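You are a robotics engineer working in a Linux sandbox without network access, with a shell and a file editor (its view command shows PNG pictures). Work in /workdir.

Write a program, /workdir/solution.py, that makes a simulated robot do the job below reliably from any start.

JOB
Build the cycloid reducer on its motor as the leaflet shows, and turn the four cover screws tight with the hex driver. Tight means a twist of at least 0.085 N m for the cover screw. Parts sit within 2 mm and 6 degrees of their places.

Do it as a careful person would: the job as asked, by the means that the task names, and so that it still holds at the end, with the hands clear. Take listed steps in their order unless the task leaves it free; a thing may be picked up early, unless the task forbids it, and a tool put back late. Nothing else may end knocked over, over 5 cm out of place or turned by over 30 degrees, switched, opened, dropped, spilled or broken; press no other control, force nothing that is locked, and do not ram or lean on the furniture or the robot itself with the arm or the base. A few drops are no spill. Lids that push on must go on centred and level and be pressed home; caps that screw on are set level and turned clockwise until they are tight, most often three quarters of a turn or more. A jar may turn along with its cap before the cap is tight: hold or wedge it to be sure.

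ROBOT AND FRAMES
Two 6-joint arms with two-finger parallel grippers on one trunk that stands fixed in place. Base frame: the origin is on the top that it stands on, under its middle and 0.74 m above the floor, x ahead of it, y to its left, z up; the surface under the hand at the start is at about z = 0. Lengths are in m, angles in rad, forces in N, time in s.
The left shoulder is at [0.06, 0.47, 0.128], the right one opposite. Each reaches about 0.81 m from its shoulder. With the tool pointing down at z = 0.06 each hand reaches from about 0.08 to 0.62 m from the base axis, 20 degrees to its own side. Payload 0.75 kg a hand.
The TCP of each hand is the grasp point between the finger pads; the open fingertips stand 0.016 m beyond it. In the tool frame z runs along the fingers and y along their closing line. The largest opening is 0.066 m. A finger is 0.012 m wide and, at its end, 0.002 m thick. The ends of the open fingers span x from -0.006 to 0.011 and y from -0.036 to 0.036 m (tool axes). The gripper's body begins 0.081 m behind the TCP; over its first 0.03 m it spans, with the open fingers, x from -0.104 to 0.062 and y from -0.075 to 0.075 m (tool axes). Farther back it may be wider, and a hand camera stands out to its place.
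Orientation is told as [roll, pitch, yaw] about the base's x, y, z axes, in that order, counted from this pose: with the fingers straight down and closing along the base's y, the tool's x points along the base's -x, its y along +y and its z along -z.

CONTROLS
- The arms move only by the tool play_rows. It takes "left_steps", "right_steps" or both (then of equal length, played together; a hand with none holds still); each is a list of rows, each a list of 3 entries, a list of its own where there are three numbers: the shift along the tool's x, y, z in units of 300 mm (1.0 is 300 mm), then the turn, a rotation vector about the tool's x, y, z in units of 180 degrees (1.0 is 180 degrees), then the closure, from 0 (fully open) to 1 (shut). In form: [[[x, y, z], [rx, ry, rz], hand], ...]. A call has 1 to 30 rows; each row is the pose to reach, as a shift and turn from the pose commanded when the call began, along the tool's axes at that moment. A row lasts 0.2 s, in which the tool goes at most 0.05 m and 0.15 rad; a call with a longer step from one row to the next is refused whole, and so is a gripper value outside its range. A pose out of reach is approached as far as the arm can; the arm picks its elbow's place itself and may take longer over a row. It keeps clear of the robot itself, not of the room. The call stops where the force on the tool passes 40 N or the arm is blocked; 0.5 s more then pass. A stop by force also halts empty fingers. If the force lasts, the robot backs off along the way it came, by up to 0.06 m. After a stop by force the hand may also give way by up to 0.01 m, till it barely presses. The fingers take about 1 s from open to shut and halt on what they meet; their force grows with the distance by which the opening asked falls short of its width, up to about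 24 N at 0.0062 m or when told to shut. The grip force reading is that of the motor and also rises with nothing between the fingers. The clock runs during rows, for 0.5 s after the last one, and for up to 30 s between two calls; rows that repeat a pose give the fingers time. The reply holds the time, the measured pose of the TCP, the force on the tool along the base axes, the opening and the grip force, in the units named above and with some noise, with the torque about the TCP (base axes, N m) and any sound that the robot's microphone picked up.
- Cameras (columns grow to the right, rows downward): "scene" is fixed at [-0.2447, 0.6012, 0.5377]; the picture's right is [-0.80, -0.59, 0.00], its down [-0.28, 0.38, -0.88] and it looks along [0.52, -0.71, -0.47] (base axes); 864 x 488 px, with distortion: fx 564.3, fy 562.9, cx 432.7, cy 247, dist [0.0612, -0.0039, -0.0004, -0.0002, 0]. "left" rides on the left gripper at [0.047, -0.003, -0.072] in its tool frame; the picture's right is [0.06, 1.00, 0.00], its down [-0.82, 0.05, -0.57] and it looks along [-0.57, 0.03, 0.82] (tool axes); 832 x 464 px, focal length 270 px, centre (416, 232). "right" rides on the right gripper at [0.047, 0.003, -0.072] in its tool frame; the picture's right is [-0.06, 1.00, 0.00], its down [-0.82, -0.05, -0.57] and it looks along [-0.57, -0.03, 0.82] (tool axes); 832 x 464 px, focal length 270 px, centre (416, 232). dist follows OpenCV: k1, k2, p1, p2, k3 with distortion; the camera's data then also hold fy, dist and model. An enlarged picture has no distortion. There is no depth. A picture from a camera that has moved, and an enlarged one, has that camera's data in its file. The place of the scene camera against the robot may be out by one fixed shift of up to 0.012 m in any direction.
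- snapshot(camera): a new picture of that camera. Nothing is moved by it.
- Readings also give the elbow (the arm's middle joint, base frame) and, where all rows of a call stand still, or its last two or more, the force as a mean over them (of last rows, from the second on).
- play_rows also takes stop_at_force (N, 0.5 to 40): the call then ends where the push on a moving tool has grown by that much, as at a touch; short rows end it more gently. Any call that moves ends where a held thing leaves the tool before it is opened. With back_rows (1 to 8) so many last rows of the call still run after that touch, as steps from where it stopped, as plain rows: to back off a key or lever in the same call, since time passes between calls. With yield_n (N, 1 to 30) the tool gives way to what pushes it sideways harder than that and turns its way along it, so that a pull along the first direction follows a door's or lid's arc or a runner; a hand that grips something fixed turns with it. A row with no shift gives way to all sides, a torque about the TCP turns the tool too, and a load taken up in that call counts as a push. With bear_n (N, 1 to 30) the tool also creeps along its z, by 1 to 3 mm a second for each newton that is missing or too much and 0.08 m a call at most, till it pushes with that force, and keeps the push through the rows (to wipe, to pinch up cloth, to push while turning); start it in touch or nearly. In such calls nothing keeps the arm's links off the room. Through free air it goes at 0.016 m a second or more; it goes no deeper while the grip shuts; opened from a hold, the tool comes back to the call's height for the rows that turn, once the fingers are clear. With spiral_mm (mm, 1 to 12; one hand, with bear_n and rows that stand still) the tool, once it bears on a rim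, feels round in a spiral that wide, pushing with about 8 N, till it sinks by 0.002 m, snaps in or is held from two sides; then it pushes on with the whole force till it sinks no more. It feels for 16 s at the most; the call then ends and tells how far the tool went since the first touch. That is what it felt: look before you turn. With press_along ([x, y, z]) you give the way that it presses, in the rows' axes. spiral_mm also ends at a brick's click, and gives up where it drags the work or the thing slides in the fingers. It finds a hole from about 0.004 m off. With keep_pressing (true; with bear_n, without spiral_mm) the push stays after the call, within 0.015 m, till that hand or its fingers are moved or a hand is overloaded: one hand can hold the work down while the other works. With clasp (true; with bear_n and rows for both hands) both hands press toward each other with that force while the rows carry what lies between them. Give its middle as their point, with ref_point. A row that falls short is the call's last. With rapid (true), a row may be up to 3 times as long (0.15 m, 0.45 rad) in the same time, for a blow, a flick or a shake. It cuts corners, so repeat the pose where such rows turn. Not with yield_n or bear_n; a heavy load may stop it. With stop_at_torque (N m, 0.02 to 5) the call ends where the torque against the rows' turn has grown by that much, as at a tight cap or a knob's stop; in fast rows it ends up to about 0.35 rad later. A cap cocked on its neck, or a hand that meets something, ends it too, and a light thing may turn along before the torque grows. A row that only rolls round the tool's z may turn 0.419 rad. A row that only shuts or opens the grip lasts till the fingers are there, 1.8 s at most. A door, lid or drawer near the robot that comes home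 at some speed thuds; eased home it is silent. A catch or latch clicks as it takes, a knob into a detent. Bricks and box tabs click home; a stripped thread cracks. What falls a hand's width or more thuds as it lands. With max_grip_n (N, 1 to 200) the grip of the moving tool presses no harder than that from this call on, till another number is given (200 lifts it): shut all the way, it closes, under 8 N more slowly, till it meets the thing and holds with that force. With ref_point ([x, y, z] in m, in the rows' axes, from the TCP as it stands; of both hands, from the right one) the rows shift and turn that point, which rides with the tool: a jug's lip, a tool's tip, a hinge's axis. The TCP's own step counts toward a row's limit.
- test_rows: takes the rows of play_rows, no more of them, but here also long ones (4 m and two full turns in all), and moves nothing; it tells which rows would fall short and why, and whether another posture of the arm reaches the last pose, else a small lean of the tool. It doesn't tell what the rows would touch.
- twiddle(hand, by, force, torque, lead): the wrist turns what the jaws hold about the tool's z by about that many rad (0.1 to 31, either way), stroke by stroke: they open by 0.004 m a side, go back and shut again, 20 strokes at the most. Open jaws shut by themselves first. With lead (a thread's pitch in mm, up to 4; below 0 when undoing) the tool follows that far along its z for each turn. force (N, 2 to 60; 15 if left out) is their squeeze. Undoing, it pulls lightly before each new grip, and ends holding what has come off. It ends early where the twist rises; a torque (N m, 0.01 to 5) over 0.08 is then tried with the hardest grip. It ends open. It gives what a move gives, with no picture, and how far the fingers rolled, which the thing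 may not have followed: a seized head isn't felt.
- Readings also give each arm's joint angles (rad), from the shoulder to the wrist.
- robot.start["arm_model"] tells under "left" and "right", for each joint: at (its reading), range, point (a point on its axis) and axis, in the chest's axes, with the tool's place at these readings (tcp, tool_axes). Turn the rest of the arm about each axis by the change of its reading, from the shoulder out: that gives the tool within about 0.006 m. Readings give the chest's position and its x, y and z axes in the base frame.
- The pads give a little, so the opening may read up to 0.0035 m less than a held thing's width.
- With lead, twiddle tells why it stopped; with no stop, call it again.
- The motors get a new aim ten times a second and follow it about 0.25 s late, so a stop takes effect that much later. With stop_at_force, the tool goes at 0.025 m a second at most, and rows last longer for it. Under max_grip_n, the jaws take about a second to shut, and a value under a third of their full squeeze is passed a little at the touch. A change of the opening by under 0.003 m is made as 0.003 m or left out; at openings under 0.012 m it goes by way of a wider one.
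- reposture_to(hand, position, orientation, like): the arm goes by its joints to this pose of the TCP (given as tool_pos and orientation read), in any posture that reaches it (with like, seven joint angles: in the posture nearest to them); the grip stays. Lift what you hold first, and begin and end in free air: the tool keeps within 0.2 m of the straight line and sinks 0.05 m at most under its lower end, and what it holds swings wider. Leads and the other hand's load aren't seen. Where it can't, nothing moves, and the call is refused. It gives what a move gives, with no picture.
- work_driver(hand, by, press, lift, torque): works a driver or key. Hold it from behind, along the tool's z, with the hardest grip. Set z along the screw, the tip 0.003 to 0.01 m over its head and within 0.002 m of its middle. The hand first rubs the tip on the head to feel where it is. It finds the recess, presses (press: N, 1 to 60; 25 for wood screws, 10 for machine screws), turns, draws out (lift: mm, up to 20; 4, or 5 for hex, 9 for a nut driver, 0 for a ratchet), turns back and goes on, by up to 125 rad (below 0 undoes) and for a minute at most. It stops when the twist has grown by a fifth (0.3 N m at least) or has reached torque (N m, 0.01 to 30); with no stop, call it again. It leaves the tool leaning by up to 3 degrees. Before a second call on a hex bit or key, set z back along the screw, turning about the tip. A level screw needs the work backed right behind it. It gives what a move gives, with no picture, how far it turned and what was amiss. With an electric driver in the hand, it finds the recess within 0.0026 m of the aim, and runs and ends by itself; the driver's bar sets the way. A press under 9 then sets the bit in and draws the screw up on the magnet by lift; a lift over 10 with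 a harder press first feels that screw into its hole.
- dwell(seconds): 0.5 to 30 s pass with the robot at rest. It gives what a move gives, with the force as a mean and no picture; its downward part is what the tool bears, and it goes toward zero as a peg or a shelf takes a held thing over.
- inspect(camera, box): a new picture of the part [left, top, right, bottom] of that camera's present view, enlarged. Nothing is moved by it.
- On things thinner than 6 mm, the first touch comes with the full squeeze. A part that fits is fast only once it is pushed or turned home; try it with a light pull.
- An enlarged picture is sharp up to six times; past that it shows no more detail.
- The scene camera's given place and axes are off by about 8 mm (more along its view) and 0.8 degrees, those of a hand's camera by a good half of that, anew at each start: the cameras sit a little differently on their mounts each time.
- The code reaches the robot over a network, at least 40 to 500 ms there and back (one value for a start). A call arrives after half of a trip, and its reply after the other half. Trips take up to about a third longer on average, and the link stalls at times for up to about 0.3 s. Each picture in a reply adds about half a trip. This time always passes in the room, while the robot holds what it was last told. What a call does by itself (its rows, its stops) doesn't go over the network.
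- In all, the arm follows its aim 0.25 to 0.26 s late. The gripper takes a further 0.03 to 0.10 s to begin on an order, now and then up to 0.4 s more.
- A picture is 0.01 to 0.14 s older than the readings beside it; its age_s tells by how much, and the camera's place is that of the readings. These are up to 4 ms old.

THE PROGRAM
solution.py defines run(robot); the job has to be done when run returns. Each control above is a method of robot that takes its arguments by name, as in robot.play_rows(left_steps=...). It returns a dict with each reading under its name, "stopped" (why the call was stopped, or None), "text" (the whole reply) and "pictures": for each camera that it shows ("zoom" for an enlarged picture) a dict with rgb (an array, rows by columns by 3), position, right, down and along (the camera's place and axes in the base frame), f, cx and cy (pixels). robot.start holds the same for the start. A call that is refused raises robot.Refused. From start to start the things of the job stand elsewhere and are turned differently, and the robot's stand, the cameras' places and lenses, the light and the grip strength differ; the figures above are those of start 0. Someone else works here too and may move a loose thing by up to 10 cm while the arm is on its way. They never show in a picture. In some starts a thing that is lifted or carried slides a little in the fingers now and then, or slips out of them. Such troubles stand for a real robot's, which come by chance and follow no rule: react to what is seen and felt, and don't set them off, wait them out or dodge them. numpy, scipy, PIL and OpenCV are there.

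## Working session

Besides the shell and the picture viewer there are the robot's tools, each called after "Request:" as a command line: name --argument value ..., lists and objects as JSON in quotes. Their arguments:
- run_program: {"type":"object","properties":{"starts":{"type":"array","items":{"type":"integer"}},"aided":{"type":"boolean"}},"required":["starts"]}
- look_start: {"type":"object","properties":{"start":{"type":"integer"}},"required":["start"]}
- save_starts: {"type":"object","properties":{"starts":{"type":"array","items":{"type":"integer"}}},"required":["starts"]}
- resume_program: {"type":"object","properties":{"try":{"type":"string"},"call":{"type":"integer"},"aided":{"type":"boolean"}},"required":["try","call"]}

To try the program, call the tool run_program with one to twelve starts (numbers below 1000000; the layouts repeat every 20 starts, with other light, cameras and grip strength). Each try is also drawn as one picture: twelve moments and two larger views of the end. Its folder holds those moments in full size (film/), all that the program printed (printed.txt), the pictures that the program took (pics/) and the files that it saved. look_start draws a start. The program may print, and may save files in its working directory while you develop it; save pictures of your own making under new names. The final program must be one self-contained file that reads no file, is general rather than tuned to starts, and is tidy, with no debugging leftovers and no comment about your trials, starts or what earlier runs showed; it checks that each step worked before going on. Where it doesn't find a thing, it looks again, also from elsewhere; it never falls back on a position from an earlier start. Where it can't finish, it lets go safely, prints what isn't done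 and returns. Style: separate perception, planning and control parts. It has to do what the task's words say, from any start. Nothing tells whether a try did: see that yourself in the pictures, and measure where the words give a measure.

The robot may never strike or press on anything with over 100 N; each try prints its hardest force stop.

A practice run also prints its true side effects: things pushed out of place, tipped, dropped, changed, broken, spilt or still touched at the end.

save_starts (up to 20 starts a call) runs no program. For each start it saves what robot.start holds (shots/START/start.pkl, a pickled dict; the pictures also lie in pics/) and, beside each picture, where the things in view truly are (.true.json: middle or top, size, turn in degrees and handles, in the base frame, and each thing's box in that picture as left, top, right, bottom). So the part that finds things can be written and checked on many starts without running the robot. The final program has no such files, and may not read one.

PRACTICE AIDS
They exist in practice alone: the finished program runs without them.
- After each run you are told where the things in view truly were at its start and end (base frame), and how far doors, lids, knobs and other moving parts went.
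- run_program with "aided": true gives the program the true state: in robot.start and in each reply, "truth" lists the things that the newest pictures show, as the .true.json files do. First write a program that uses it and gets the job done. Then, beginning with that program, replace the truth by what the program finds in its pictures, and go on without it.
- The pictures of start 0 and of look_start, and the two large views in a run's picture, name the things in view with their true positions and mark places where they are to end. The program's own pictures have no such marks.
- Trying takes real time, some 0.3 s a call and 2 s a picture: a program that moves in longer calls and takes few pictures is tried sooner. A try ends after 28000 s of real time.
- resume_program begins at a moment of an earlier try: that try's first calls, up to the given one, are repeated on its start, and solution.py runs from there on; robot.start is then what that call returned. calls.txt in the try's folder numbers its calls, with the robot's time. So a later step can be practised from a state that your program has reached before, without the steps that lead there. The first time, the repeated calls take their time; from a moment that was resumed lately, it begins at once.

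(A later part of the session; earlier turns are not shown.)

```bash
cd /workdir && ls -la src && wc -l src/*.py && cat build.py
```

```text
total 84
drwxr-xr-x  2 agent agent  4096 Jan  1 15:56 .
drwxr-xr-x 10 agent agent  4096 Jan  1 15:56 ..
-rw-r--r--  1 agent agent  2708 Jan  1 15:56 a_math.py
-rw-r--r--  1 agent agent 13104 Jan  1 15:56 b_vision.py
-rw-r--r--  1 agent agent  6853 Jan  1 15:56 c_parts.py
-rw-r--r--  1 agent agent  8845 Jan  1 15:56 c_spot.py
-rw-r--r--  1 agent agent  3672 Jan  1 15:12 d_chain.py
-rw-r--r--  1 agent agent  2377 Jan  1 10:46 d_chain2.py
-rw-r--r--  1 agent agent  6468 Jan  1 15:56 e1_plan.py
-rw-r--r--  1 agent agent  3614 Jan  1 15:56 e2_scene.py
-rw-r--r--  1 agent agent  7767 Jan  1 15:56 e3_grasp.py
-rw-r--r--  1 agent agent  6572 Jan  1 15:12 f_arm.py
  109 src/a_math.py
  253 src/b_vision.py
  141 src/c_parts.py
  161 src/c_spot.py
   69 src/d_chain.py
   42 src/d_chain2.py
  123 src/e1_plan.py
   75 src/e2_scene.py
  149 src/e3_grasp.py
  135 src/f_arm.py
 1257 total
import glob,sys
src=''.join(open(f).read() for f in sorted(glob.glob('/workdir/src/*.py')))
open('/workdir/sol.py','w').write(src.rstrip()+'\n')
```

```bash
cd /workdir && cat src/a_math.py src/b_vision.py
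```

```text
import collections
import functools
import math

import cv2
import numpy as np
from scipy.ndimage import gaussian_filter1d
from scipy.spatial.transform import Rotation

# ======================================================================================
# Geometry.  A pose is a 4 x 4 matrix; lengths are in m and angles in rad.
# ======================================================================================

MM = 0.001
DEG = math.pi / 180
UP = np.array([0.0, 0.0, 1.0])
FINGERS_DOWN = np.diag([-1.0, 1.0, -1.0])


def rot(vector):
    return cv2.Rodrigues(np.asarray(vector, float))[0]


def rot_vector(matrix):
    return Rotation.from_matrix(matrix).as_rotvec()


def rot_y(angle):
    c, s = math.cos(angle), math.sin(angle)
    return np.array([[c, 0, s], [0, 1, 0], [-s, 0, c]])


def rot_z(angle):
    c, s = math.cos(angle), math.sin(angle)
    return np.array([[c, -s, 0], [s, c, 0], [0, 0, 1]])


def pose(position=(0, 0, 0), rotation=None):
    matrix = np.eye(4)
    matrix[:3, 3] = position
    if rotation is not None:
        matrix[:3, :3] = rotation
    return matrix


def inverse(matrix):
    return pose(-matrix[:3, :3].T @ matrix[:3, 3], matrix[:3, :3].T)


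def apply(matrix, points):
    return np.asarray(points, float) @ matrix[:3, :3].T + matrix[:3, 3]


def shifted(matrix, shift):
    return pose(matrix[:3, 3] + shift, matrix[:3, :3])


def twist_pose(twist):
    return pose(twist[:3], rot(twist[3:]))


def pose_twist(matrix):
    return np.r_[matrix[:3, 3], rot_vector(matrix[:3, :3])]


def difference(goal, start):
    """Shift and turn from one pose to another, along the axes of the frame they are given in."""
    return np.r_[goal[:3, 3] - start[:3, 3], rot_vector(goal[:3, :3] @ start[:3, :3].T)]


def between(start, goal, share):
    step = difference(goal, start) * share
    return pose(start[:3, 3] + step[:3], rot(step[3:]) @ start[:3, :3])


def norm(vector):
    return float(np.linalg.norm(vector))


def unit(vector):
    return np.asarray(vector, float) / max(norm(vector), 1e-12)


def wrap(angle, period=2 * math.pi):
    return (angle + period / 2) % period - period / 2


def heading(vector):
    return math.atan2(vector[1], vector[0])


def level(angle):
    return np.array([math.cos(angle), math.sin(angle), 0.0])


def angle_between(a, b):
    return math.atan2(norm(np.cross(a, b)), float(np.dot(a, b)))


def turn_onto(a, b):
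    """The smallest rotation that takes direction a to direction b."""
    return rot(unit(np.cross(a, b)) * angle_between(a, b))


def hand_rotation(yaw, pitch=0.0):
    """Fingers down, leaning by pitch about their closing line, then turned by yaw."""
    return rot_z(yaw) @ rot_y(pitch) @ FINGERS_DOWN


# ======================================================================================
# Perception: pictures, edge models and their fit
# ======================================================================================


class View:
    """One picture, with the pose of its camera (x right, y down, z along the view)."""

    def __init__(self, picture):
        self.rgb = picture["rgb"]
        self.height, self.width = self.rgb.shape[:2]
        self.f = float(picture["f"])
        self.middle = np.array([picture["cx"], picture["cy"]], float)
        left, _, right = np.linalg.svd(np.column_stack([picture[k] for k in ("right", "down", "along")]))
        self.camera = pose(picture["position"], left @ right)
        self.blocked = np.zeros((self.height, self.width), np.uint8)
        self._blurred = {}

    def pixels(self, in_camera):
        return self.middle + self.f * in_camera[..., :2] / np.maximum(in_camera[..., 2:], 1e-4)

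    def project(self, points):
        return self.pixels(apply(inverse(self.camera), points))

    def ray(self, pixels):
        flat = (np.asarray(pixels, float) - self.middle) / self.f
        return np.concatenate([flat, np.ones_like(flat[..., :1])], -1) @ self.camera[:3, :3].T

    def on_level(self, pixels, height):
        """Where the rays through pixels meet the level plane at this height."""
        ray, eye = self.ray(pixels), self.camera[:3, 3]
        return eye + ray * (height - eye[2]) / np.minimum(ray[..., 2:], -1e-3)

    def shows(self, pixels, margin=3):
        x, y = np.atleast_2d(pixels).T
        inside = (x > margin) & (x < self.width - margin) & (y > margin) & (y < self.height - margin)
        inside[inside] = self.blocked[y[inside].astype(int), x[inside].astype(int)] == 0
        return inside

    def block(self, pixels, grow=0):
        """Leaves the convex hull of these pixels out of all fits."""
        hull = cv2.convexHull(np.clip(pixels, -2e4, 2e4).astype(np.int32))
        cv2.fillConvexPoly(self.blocked, hull, 1)
        if grow >= 1:
            cv2.polylines(self.blocked, [hull], True, 1, int(2 * grow))

    def colours(self):
        return colour_masks(self)

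    def blurred(self, sigma):
        key = round(2 * math.log2(sigma))
        if key not in self._blurred:
            tone = np.sqrt(self.rgb.astype(np.float32) + 12) * 22
            self._blurred[key] = cv2.GaussianBlur(tone, (0, 0), 2 ** (key / 2))
        return self._blurred[key]

    def sample(self, pixels, sigma=0.7):
        at = (pixels - 0.5).astype(np.float32)
        return cv2.remap(self.blurred(sigma), at[..., 0], at[..., 1], cv2.INTER_LINEAR, borderMode=cv2.BORDER_REPLICATE)


class Shape:
    """The edges of a thing in its own frame, and upright cylinders that may hide them.  Given in mm."""

    def __init__(self, spacing=1.0):
        self.spacing = spacing
        self.points, self.tangents = np.zeros((0, 3)), np.zeros((0, 3))
        self.walls, self.solids = [], []

    def path(self, corners):
        corners = np.asarray(corners, float)
        run = np.r_[0, np.cumsum(np.linalg.norm(np.diff(corners, axis=0), axis=1))]
        count = max(2, round(run[-1] / self.spacing))
        at = (np.arange(count) + 0.5) * run[-1] / count
        points, ahead, behind = (np.column_stack([np.interp(at + step, run, c) for c in corners.T])
                                 for step in (0, 0.2, -0.2))
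        self.points = np.vstack([self.points, points * MM])
        self.tangents = np.vstack([self.tangents, (ahead - behind) / 0.4])
        return self

    def ring(self, radius, z, at=(0, 0), arc=(0, 2 * math.pi)):
        angles = np.linspace(*arc, 121)
        return self.path(np.column_stack([at[0] + radius * np.cos(angles), at[1] + radius * np.sin(angles),
                                          np.full(121, z)]))

    def solid(self, radius, low, high, at=(0, 0)):
        self.solids.append(np.array([*at, radius, low, high]) * MM)
        return self

    def cylinder(self, radius, low, high, at=(0, 0)):
        self.walls.append(np.array([*at, radius, low, high]) * MM)
        return self.solid(radius, low, high, at)

    def add(self, other, placement):
        """Takes in another shape that stands upright at this pose."""
        self.points = np.vstack([self.points, apply(placement, other.points)])
        self.tangents = np.vstack([self.tangents, other.tangents @ placement[:3, :3].T])
        for mine, theirs in ((self.walls, other.walls), (self.solids, other.solids)):
            for x, y, radius, low, high in theirs:
                foot = apply(placement, [x, y, low])
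                mine.append(np.array([foot[0], foot[1], radius, foot[2], foot[2] + high - low]))
        return self

    def hides(self, points, eye):
        if not self.solids or not len(points):
            return np.zeros(len(points), bool)
        x, y, radius, low, high = np.array(self.solids).T[:, :, None]
        slack = 0.1 * MM
        way = eye - points
        rise = np.where(np.abs(way[:, 2]) < 1e-9, 1e-9, way[:, 2])
        a, b = (low + slack - points[:, 2]) / rise, (high - slack - points[:, 2]) / rise
        enter, leave = np.maximum(np.minimum(a, b), 0), np.minimum(np.maximum(a, b), 1)
        dx, dy = points[:, 0] - x, points[:, 1] - y
        nearest = -(dx * way[:, 0] + dy * way[:, 1]) / (way[:, 0] ** 2 + way[:, 1] ** 2 + 1e-12)
        nearest = np.minimum(np.maximum(nearest, enter), leave)
        gap = np.hypot(dx + nearest * way[:, 0], dy + nearest * way[:, 1])
        return ((leave > enter) & (gap < radius - slack)).any(0)

    def edges(self, eye):
        """Points and tangents of the edges and outlines that an eye at this place can see."""
        points, tangents = [self.points], [self.tangents]
        for x, y, radius, low, high in self.walls:
            way = eye[:2] - (x, y)
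            if norm(way) > 1.5 * radius:
                heights = np.arange(low + 0.7 * MM, high - 0.4 * MM, self.spacing * MM)
                for side in (-1, 1):
                    rim = (x, y, 0) + radius * level(heading(way) + side * math.acos(radius / norm(way)))
                    points.append(rim + heights[:, None] * UP)
                    tangents.append(np.tile(UP, (len(heights), 1)))
        points, tangents = np.vstack(points), np.vstack(tangents)
        seen = ~self.hides(points, eye)
        return points[seen], tangents[seen]


def visible_edges(view, shape, placement):
    """The shape's edge points that the view shows, with their pixels and normals."""
    local = inverse(view.camera) @ placement
    points, tangents = shape.edges(inverse(local)[:3, 3])
    pixels = view.pixels(apply(local, points))
    seen = view.shows(pixels) & (apply(local, points)[:, 2] > 0.02)
    points, pixels = points[seen], pixels[seen]
    along = view.pixels(apply(local, points + 0.1 * MM * tangents[seen])) - pixels
    along /= np.linalg.norm(along, axis=1, keepdims=True) + 1e-12
    return points, pixels, along[:, ::-1] * (-1, 1)


def nearest_edges(view, pixels, normals, reach):
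    """For each pixel, how far along its normal the likeliest edge lies (nan where there is none)."""
    step = max(0.7, reach / 5)
    offsets = np.arange(-7, 8) * step
    line = pixels[:, None] + offsets[:, None] * normals[:, None]
    along = (normals[:, ::-1] * (-1.5, 1.5))[:, None]
    profile = sum(view.sample(line + k * along, step) for k in (-1, 0, 1)) / 3
    slope = np.linalg.norm(profile[:, 2:] - profile[:, :-2], axis=2)
    before, here, after = slope[:, :-2], slope[:, 1:-1], slope[:, 2:]
    offsets = offsets[2:-2]
    peak = (here >= before) & (here > after) & (here > 5)
    merit = peak * np.sqrt(here) * np.exp(-(offsets / reach) ** 2)
    pick = np.arange(len(pixels)), merit.argmax(1)
    fine = 0.5 * (before[pick] - after[pick]) / np.minimum(before[pick] - 2 * here[pick] + after[pick], -1e-6)
    return np.where(merit[pick] > 0, offsets[pick[1]] + step * fine, np.nan)


class Fit:
    """A fitted pose, the share of its edges that were found, and the information in it (own frame)."""

    def __init__(self, placement, share=0.0, count=0, information=None):
        self.pose, self.share, self.count = placement, share, count
        self.information = np.zeros((6, 6)) if information is None else information


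def fit_edges(views, shape, start, spread, reaches=(2.0, 1.4, 1.0, 0.7, 0.5, 0.35, 0.3), frame=None):
    """Moves the shape from start till its edges lie on those in the views.

    spread tells how far it may shift along, and turn about, the axes of a frame (by default those of the base);
    reaches are the distances (mm) over which the edges are sought, round by round.
    """
    placement, local = start, inverse(pose(start[:3, 3]) if frame is None else frame) @ start
    turn = local[:3, :3]
    scaled = np.block([[turn, np.cross(local[:3, 3], turn.T).T], [0 * turn, turn]]) / np.array(spread)[:, None]
    stiffness = scaled.T @ scaled
    for reach in reaches:
        rows, gaps, noises, count = [], [], [], 0
        for view in views:
            points, pixels, normals = visible_edges(view, shape, placement)
            if not len(points):
                continue
            local = inverse(view.camera) @ placement
            in_camera = apply(local, points)
            per_mm = view.f * MM / np.median(in_camera[:, 2])
            found = nearest_edges(view, pixels, normals, max(reach * per_mm, 1.6))
            slant = -(normals * in_camera[:, :2]).sum(1) / in_camera[:, 2]
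            pull = (np.column_stack([normals, slant]) * view.f / in_camera[:, 2:]) @ local[:3, :3]
            keep = ~np.isnan(found)
            rows.append(np.hstack([pull, np.cross(points, pull)])[keep])
            gaps.append(found[keep])
            noises.append(np.full(keep.sum(), max(reach * per_mm / 3.5, 0.45)))
            count += len(points)
        if sum(map(len, gaps)) < 10:
            return Fit(placement)
        noise = np.concatenate(noises)
        rows, gaps = np.vstack(rows) / noise[:, None], np.concatenate(gaps) / noise
        strayed, step = pose_twist(inverse(start) @ placement), np.zeros(6)
        for width in (3.0, 2.0, 1.5, 1.0, 1.0, 1.0):
            weight = 0.15 / (1 + ((gaps - rows @ step) / width) ** 2)
            information = rows.T @ (rows * weight[:, None])
            step = np.linalg.solve(information + stiffness, rows.T @ (weight * gaps) - stiffness @ strayed)
        placement = placement @ twist_pose(step)
    return Fit(placement, float((np.abs(gaps - rows @ step) < 1.6).sum() / count), count, information)


def search_edges(view, shape, guesses, reach, grain, keep, level):
    """The best few poses among the guesses, each slid across the view by up to reach."""
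    eye = view.camera[:3, 3]
    depth = apply(inverse(view.camera), guesses[0][:3, 3])[2]
    shrink = max(1.0, grain * view.f / depth)
    size = round(view.width / shrink), round(view.height / shrink)
    small = cv2.resize(view.blurred(0.7), size, interpolation=cv2.INTER_AREA)
    gx, gy = (cv2.Sobel(small, cv2.CV_32F, *order) / 4 for order in ((1, 0), (0, 1)))
    free = cv2.resize(view.blocked, size, interpolation=cv2.INTER_NEAREST) == 0
    slope = np.sqrt((gx * gx + gy * gy).sum(2))
    strength = slope / (slope + 12) * free
    doubled = np.arctan2(2 * (gx * gy).sum(2), (gx * gx - gy * gy).sum(2))
    span = max(1, round(reach * view.f / depth / shrink))
    maps = [np.pad(cv2.GaussianBlur(strength * np.cos(doubled - k * math.pi / 4), (0, 0), 0.7), span)
            for k in range(8)]
    results = []
    for guess in guesses:
        _, pixels, normals = visible_edges(view, shape, guess)
        stride = max(1, len(pixels) // 400)
        cells = (pixels[::stride] * size / (view.width, view.height)).astype(int)
        kinds = np.round(np.arctan2(normals[::stride, 1], normals[::stride, 0]) / (math.pi / 8)).astype(int) % 8
        score = np.zeros((2 * span + 1, 2 * span + 1), np.float32)
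        for (x, y), kind in zip(cells, kinds):
            score += maps[kind][y:y + 2 * span + 1, x:x + 2 * span + 1]
        for _ in range(2):
            y, x = np.unravel_index(score.argmax(), score.shape)
            old = view.project(guess[:3, 3])
            new = old + (np.array([x, y]) - span) * shrink
            place = view.on_level(new, guess[2, 3]) if level else eye + unit(view.ray(new)) * norm(guess[:3, 3] - eye)
            results.append((score[y, x] / (len(cells) + 20), pose(place, guess[:3, :3])))
            score[max(0, y - 2):y + 3, max(0, x - 2):x + 3] = -np.inf
    return [placement for _, placement in sorted(results, key=lambda item: -item[0])[:keep]]


def locate(view, shape, guesses, reach, spread, grain=1.0 * MM, keep=3, frame=None, level=False):
    """Searches round the guesses, at their height if level is set, and returns the best fit."""
    starts = search_edges(view, shape, guesses, reach, grain, keep, level)
    reaches = np.geomspace(2.5 * grain / MM, 0.3, 8)
    return max((fit_edges([view], shape, start, spread, reaches, frame) for start in starts), key=lambda fit: fit.share)
```

```bash
cd /workdir && cat src/c_parts.py src/c_spot.py
```

```text
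# ======================================================================================
# Perception: the parts of the kit.  The motor's frame lies on its plate, x toward the first pin.
# ======================================================================================

PLATE_HEIGHT = 0.060
PINS = [44 * level(k * 2 * math.pi / 7)[:2] for k in range(7)]
POSTS = [np.array([52.0 * a, 52.0 * b]) for a, b in ((1, 1), (-1, 1), (-1, -1), (1, -1))]


def motor_shape(bare_pins=range(7), bare_shaft=True, bare_posts=True):
    shape = Shape(1.3)
    for turn in range(4):
        shape.path(np.array([[62.75, -44, 0], [62.75, 44, 0]]) @ rot_z(turn * math.pi / 2))
    for k, at in enumerate(PINS):
        if k in bare_pins:
            shape.ring(3, 0, at).cylinder(3, 0, 20, at)
        shape.ring(3, 20, at).ring(2, 21, at).solid(2, 19, 21, at)
    for at in POSTS:
        shape.cylinder(9, 0, 25.6, at)
        if bare_posts:
            shape.ring(9, 25.6, at).ring(6.25, 28, at).ring(4.1, 29, at).ring(3.1, 28, at).solid(6.25, 25, 28, at)
    if bare_shaft:
        shape.cylinder(3, 16, 26).ring(3, 26).ring(2, 27).solid(4, 0, 16)
    return shape


def roller_shape():
    return Shape(0.6).cylinder(7, 0.8, 15.2).ring(7, 0.8).ring(7, 15.2).ring(6.2, 16).ring(4, 16).ring(3.2, 15.2)


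def cam_shape():
    """x points from the cam's middle away from its bore."""
    shape = Shape(0.6).cylinder(12, 0.3, 16.7).ring(12, 0.3).ring(11.9, 17)
    return shape.ring(5.55, 17, (-3, 0), (-2.37, 2.37)).path([[-7, -3.7, 17], [-7, 3.7, 17]])


def disc_shape():
    """x points at a lobe."""
    turn = np.linspace(0, 2 * math.pi, 241)
    middle, outward = (44 * np.exp(1j * turn) + k * 3 * np.exp(7j * turn) for k in (1, 7))
    rim = middle - 7.5 * outward / np.abs(outward)
    shape = Shape(1.2).cylinder(16, 7.6, 15.9).ring(16, 15.9).ring(12.2, 15.9).solid(33.4, 0, 7.6)
    for height in (0, 7.6):
        shape.path(np.column_stack([rim.real, rim.imag, np.full(len(rim), height)]))
    for way in (level(k * math.pi / 3)[:2] for k in range(6)):
        shape.ring(6.55, 7.6, 24.5 * way).solid(10.4, 0, 7.6, 29 * way)
    return shape


def flange_shape(pins=True):
    """x points at a pin."""
    shape = Shape(1.0).solid(29.7, 16.5, 21.3).ring(29.7, 16.5).ring(29.7, 21.3)
    shape.cylinder(12.45, 21.3, 49).ring(12.45, 49).ring(11.45, 50).ring(4.3, 50)
    for k in range(6 if pins else 0):
        shape.cylinder(3, 0.5, 16.5, 24.5 * level(k * math.pi / 3)[:2])
    return shape


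def bearing_shape():
    return Shape(1.0).cylinder(21, 0.5, 11.4).ring(21, 11.4).ring(18.6, 12).ring(14.75, 12).ring(12.7, 11.6)


def cover_shape():
    """The arms lie on the diagonals, as the posts do."""
    shape = Shape(1.5).cylinder(25, 6.7, 19.8).ring(25, 19.9).ring(22.15, 20)
    for at in POSTS:
        way = heading(at)
        shape.ring(3.4, 6.7, at).ring(10.3, 6.7, at, (way - 1.5, way + 1.5))
        for side in (-1, 1):
            shape.path(np.array([[30, side * 12.25, 6.7], [73, side * 10.3, 6.7]]) @ rot_z(-way))
    return shape


def screw_shape():
    """z runs from the tip to the head."""
    return Shape(0.5).cylinder(2.9, 0.6, 16).cylinder(5, 16, 21.6).ring(2.4, 0).ring(5, 16.1).ring(5, 21.5)


def driver_shape():
    """z runs from the tip to the handle, x through a corner of the handle and of the bit."""
    shape = Shape(1.0).solid(13.2, 66, 122).solid(8.4, 60, 125.6).solid(5.6, 52, 60).solid(2.45, 0.7, 52)
    corners = np.array([level(k * math.pi / 3) for k in range(7)])
    for radius, height in ((11.1, 126), (15.4, 122.4), (15.4, 66.5), (6.8, 52), (2.1, 0)):
        shape.path(radius * corners + height * UP)
    for corner in corners[:6]:
        shape.path([radius * corner + height * UP for radius, height in ((6.8, 52), (9.4, 61), (15.4, 66.5), (15.4, 122))])
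        shape.path([2.89 * corner + height * UP for height in (0.8, 51)])
    return shape


def slab(low, high, radius, half=(0, 0), at=(0, 0), turn=0.0):
    """An upright block with rounded corners, from mm: its middle as a pose, its half sizes and its rounding."""
    return pose(np.array([*at, (low + high) / 2]) * MM, rot_z(turn)), np.array([*half, (high - low) / 2]) * MM, radius * MM


def slab_points(slabs):
    """Points on the lower and upper rims of these slabs."""
    rim = np.array([level(k * math.pi / 6) for k in range(12)]).round(9)
    return np.vstack([apply(middle, rim * radius + np.sign(rim) * half * (share, share, 0) + end * half * UP)
                      for middle, half, radius in slabs for end in (-1, 1)
                      for share in ((1, 0.75, 0.5) if half[0] else (1,))])


class Kind:
    """What is known of one kind of part; lengths are given in mm and angles in degrees.

    period is the turn after which it looks the same (0 for a round thing).  The fingers take it where it is
    width across: a standing one with their tips at floor, a lying one at hold.  tilts are those at which it rests.
    """

    def __init__(self, name, count, shape, slabs, period, width, floor, hold=0, tilts=(0,)):
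        self.name, self.count, self.shape, self.slabs, self.period = name, count, shape, slabs, period * DEG
        self.width, self.floor, self.hold, self.tilts = width * MM, floor * MM, hold * MM, np.array(tilts) * DEG
        self.points = slab_points(slabs)
        self.height = self.points[:, 2].max()
        self.middle = self.height / 2 * UP
        self.size = np.linalg.norm(self.points - self.middle, axis=1).max()

    def resting(self, place, yaw, tilt):
        """Its pose with its middle over a place on a level surface."""
        rotation = rot_z(yaw) @ rot_y(tilt)
        lowest = (self.points @ rotation.T)[:, 2].min()
        return pose(place - (rotation @ self.middle) * (1, 1, 0) - lowest * UP, rotation)

    def turns(self):
        """The turns about its axis that make no difference."""
        return [pose(rotation=rot_z(turn)) for turn in np.arange(0, 6.2, self.period or 15 * DEG)]


ROLLER = Kind("roller", 7, roller_shape(), [slab(0, 16, 7)], 0, 14, 4.5, 11, (0, 90))
CAM = Kind("cam", 1, cam_shape(), [slab(0, 17, 12)], 360, 24, 6, 12)
DISC = Kind("disc", 1, disc_shape(), [slab(0, 7.6, 39.5), slab(0, 16.6, 16)], 60, 32, 9.6)
FLANGE = Kind("flange", 1, flange_shape(), [slab(0, 21.3, 30), slab(0, 50, 12.5)], 60, 25, 31, 40)
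BEARING = Kind("bearing", 1, bearing_shape(), [slab(0, 12, 21)], 0, 42, 3)
COVER = Kind("cover", 1, cover_shape(), [slab(0, 6.8, 11.5, (72.5, 0), turn=k * math.pi / 4) for k in (1, 3)]
             + [slab(0, 6.8, 27.5), slab(0, 20, 25)], 90, 50, 9.5)
SCREW = Kind("screw", 4, screw_shape(), [slab(0.5, 16, 3), slab(16, 22, 5)], 0, 10, 16.8, 19, (81.5, 180))
DRIVER = Kind("driver", 1, driver_shape(), [slab(0, 55, 3), slab(52, 66, 9), slab(66, 126, 15.4)], 60, 26.7, 76, 92)
PARTS = [ROLLER, CAM, DISC, FLANGE, BEARING, COVER, SCREW]


# ======================================================================================
# Perception: the own fingers, and things on the bench by their colours
# ======================================================================================


def finger_outline(opening):
    """For each finger (mm, hand frame): outer root, outer tip, the two inner tips, inner root."""
    corners = np.array([[13.4, 12.9, -8.0], [8.6, 1.5, 17.0], [8.6, 0, 17.0], [-1.25, -0.1, 16.7], [-14.1, 3.5, -18.3]])
    return [(corners + (0, opening / 2 / MM, 0)) * (1, side, 1) for side in (-1, 1)]


def finger_shape(opening):
    shape = Shape(0.8)
    for outer_root, outer_tip, front, back, inner_root in finger_outline(opening):
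        for a, b in ((outer_tip, outer_root), (front, back), (back, inner_root)):
            shape.path([a + 0.5 * unit(b - a), b - 0.5 * unit(b - a)])
    return shape


def block_fingers(view, hand, opening):
    for outer_root, outer_tip, front, back, inner_root in finger_outline(opening):
        shoulder = outer_tip + 0.6 * (outer_root - outer_tip)
        root = back + 2.1 * (inner_root - back)
        outward = (0, math.copysign(250, root[1]), 0)
        corners = np.array([shoulder + outward, shoulder, outer_tip, front, back, root, root + outward])
        view.block(view.project(apply(hand, corners * MM)), grow=view.f / 130)


def colour_masks(view):
    """Which pixels have which colour, judged against the bench's green."""
    tone = np.log(cv2.GaussianBlur(view.rgb.astype(np.float32), (0, 0), 0.8) + 8)
    red, blue, light = tone[..., 0] - tone[..., 1], tone[..., 2] - tone[..., 1], tone[..., 1]
    green = (np.abs(red + blue + 0.26) < 0.13) & (np.abs(red - blue) < 0.22) & (light > 4.3) & (view.blocked == 0)
    bench = [np.median(c[green]) for c in (red, blue, light)] if green.mean() > 0.02 else [-0.12, -0.12, 5.1]
    red, blue, light = red - bench[0], blue - bench[1], light - bench[2]
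    hue, chroma = np.degrees(np.arctan2(blue, red)), np.hypot(red, blue)
    masks = {
        "bench": (red + blue < 0.13) & (chroma < 0.2) & (light > -0.9),
        "brass": (np.abs(hue + 73) < 18) & (chroma > 0.35),
        "orange": (np.abs(hue + 40) < 15) & (chroma > 0.5),
        "red": (np.abs(hue + 2) < 18) & (chroma > 0.6),
        "blue": (np.abs(hue - 138) < 25) & (chroma > 0.4),
        "black": (light < -0.85) & (chroma < 0.45),
        "dark": (light < -0.6) & (chroma < 0.5) & ~((red + blue < 0.1) & (light > -0.85)),
        "pale": (red + blue > 0.14) & (chroma < 0.4) & (light > -0.5),
    }
    masks.update(grey=~masks["bench"] & (chroma < 0.4), ground=masks["bench"] | masks["brass"], dull=~masks["pale"])
    masks["any"] = True
    return {name: (mask & (view.blocked == 0)).astype(np.float32) for name, mask in masks.items()}


def annulus(inner, outer):
    return lambda x, y: (np.hypot(x, y) >= inner) & (np.hypot(x, y) <= outer)


def oblong(low, high, half):
    return lambda x, y: (x >= low) & (x <= high) & (np.abs(y) <= half)


def frame(inside, outside):
    return lambda x, y: outside(x, y) & ~inside(x, y)


def cross(reach, half):
    return lambda x, y: annulus(25, reach)(x, y) & (np.abs(np.abs(x) - np.abs(y)) < half * math.sqrt(2))


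def screw_patch(x, y):
    return oblong(-11, 5, 2.3)(x, y) | oblong(5, 10.5, 4.3)(x, y)


# kind: half its size and the grain (mm), the turns to try, the least score, and its patches,
# each with colour, height (mm), region and weight.
PATTERNS = {
    "roller": (17, 1.0, [0], 0.3, [("brass", 16, annulus(4.0, 6.3), 1), ("bench", 8, annulus(12, 16), 1.5)]),
    "cam": (22, 1.5, [0], 0.35, [("red", 17, annulus(7, 11), 1), ("ground", 8, annulus(17, 21), 1)]),
    "disc": (50, 3.0, [0], 0.4, [("orange", 8, annulus(0, 38), 1), ("ground", 4, annulus(43, 49), 0.5)]),
    "flange": (46, 2.0, [0], 0.3, [("dark", 16, annulus(0, 28), 2), ("ground", 16, annulus(36, 45), 1)]),
    "bearing": (32, 1.5, [0], 0.4, [("grey", 12, annulus(13, 20), 1), ("ground", 6, annulus(26, 31), 1.5),
                                    ("bench", 6, annulus(0, 7), 0.3)]),
    "cover": (84, 3.0, np.arange(0, 90, 6), 0.5, [("blue", 5, cross(80, 8), 1), ("blue", 15, annulus(21, 26), 0.3)]),
    "screw": (20, 1.0, np.arange(0, 360, 15), 0.4,
              [("black", 4, screw_patch, 1), ("ground", 4, frame(oblong(-14, 14, 7), oblong(-18, 18, 11)), 2),
               ("ground", 4, frame(oblong(-11, 2, 4.2), oblong(-11, 2, 6.5)), 0.4)]),
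    "driver": (26, 2.0, [0], 0.6, [("red", 128, annulus(8, 13), 1), ("ground", 128, annulus(20, 25), 0.15)]),
    "rack": (102, 2.0, np.arange(0, 180, 3), 0.5,
             [("brass", 16, oblong(-88, 88, 11), 1), ("bench", 8, frame(oblong(-93, 93, 15), oblong(-99, 99, 21)), 0.5)]),
    "leaflet": (240, 5.0, np.arange(-30, 31, 2), 0.3,
                [("pale", 4, oblong(2, 14, 208), 1), ("bench", 0, oblong(-18, -4, 208), 0.5),
                 ("bench", 0, frame(oblong(0, 16, 220), oblong(0, 16, 238)), 1)]),
    "motor": (104, 4.0, np.arange(0, 90, 10), 0.4, [("pale", 60, oblong(-60, 60, 60), 1), ("dull", 60, annulus(92, 104), 2)]),
}


def bench_window(view, margin):
    """The least and the greatest x and y of the bench that the view shows from steeply enough."""
    eye = view.camera[:3, 3]
    border = view.on_level([(x, y) for x in (0, view.width) for y in (0, view.height)], 0.0)[:, :2]
    return (np.maximum(border.min(0) - margin, eye[:2] - 0.1 - 0.8 * eye[2]),
            np.minimum(border.max(0) + margin, eye[:2] + 0.1 + 0.8 * eye[2]))


def level_map(view, image, height, corner, grain, cells):
    """The image as it lies on a level plane; rows run along y and columns along x."""
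    to_world = np.array([[grain, 0, corner[0]], [0, grain, corner[1]], [0, 0, height], [0, 0, 1]])
    lens = np.array([[view.f, 0, view.middle[0] - 0.5], [0, view.f, view.middle[1] - 0.5], [0, 0, 1]])
    to_image = lens @ inverse(view.camera)[:3] @ to_world
    flat = cv2.warpPerspective(image, to_image, cells, flags=cv2.INTER_LINEAR | cv2.WARP_INVERSE_MAP)
    ahead = to_image[2, 0] * np.arange(cells[0]) + to_image[2, 1] * np.arange(cells[1])[:, None] + to_image[2, 2]
    return flat * (ahead > 0).astype(np.float32)


@functools.cache
def stencils(kind):
    """For each patch of a pattern, its kernels at all the turns."""
    half, grain, turns, _, patches = PATTERNS[kind]
    x, y = np.meshgrid(*[np.arange(-round(half / grain), round(half / grain) + 1) * grain] * 2)
    cos, sin = (f(np.radians(turns))[:, None, None] for f in (np.cos, np.sin))
    regions = [region(x * cos + y * sin, y * cos - x * sin) for _, _, region, _ in patches]
    return [(region / region.sum((1, 2), keepdims=True)).astype(np.float32) for region in regions]


def pattern_score(kind, maps, kernels):
    score = 1
    for layers, kernel, (_, _, _, weight) in zip(maps, kernels, PATTERNS[kind][4]):
        hits, shown = (cv2.filter2D(layer, -1, kernel, borderType=cv2.BORDER_CONSTANT) for layer in layers)
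        score = score * np.maximum(hits / np.maximum(shown, 0.8), 0) ** weight
    return score


def spot(views, kind):
    """Places on the bench that look like this kind of thing in the views taken together, as (score, pose)."""
    half, grain, turns, least, patches = PATTERNS[kind]
    size = round(half / grain)
    borders = np.vstack([bench_window(view, half * MM) for view in views])
    corner = borders.min(0)
    cells = tuple(np.maximum((borders.max(0) - corner) / (grain * MM), 4).astype(int).tolist())
    maps = []
    for colour, height, _, _ in patches:
        hits, shown = (sum(level_map(view, view.colours[name], height * MM, corner, grain * MM, cells) for view in views)
                       for name in (colour, "any"))
        maps.append([hits / np.maximum(shown, 1), np.minimum(shown, 1)])
    kernels = [kernel.mean(0) for kernel in stencils(kind)]
    rough = pattern_score(kind, maps, kernels)
    found = []
    for _ in range(12):
        row, column = np.unravel_index(rough.argmax(), rough.shape)
        if rough[row, column] < least * (0.4 if len(turns) > 1 else 1):
            break
        cv2.circle(rough, (int(column), int(row)), size, 0, -1)
        span = round(1.4 * size)
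        top, left = max(0, row - span), max(0, column - span)
        near = [[layer[top:row + span, left:column + span] for layer in layers] for layers in maps]
        scores = np.array([pattern_score(kind, near, kernels) for kernels in zip(*stencils(kind))])
        turn, row, column = np.unravel_index(scores.argmax(), scores.shape)
        place = pose([*(corner + np.array([left + column, top + row]) * grain * MM), 0], rot_z(turns[turn] * DEG))
        if scores.max() > least and all(norm(place[:2, 3] - other[:2, 3]) > 0.6 * half * MM for _, other in found):
            found.append((float(scores.max()), place))
    return sorted(found, key=lambda item: -item[0])
```

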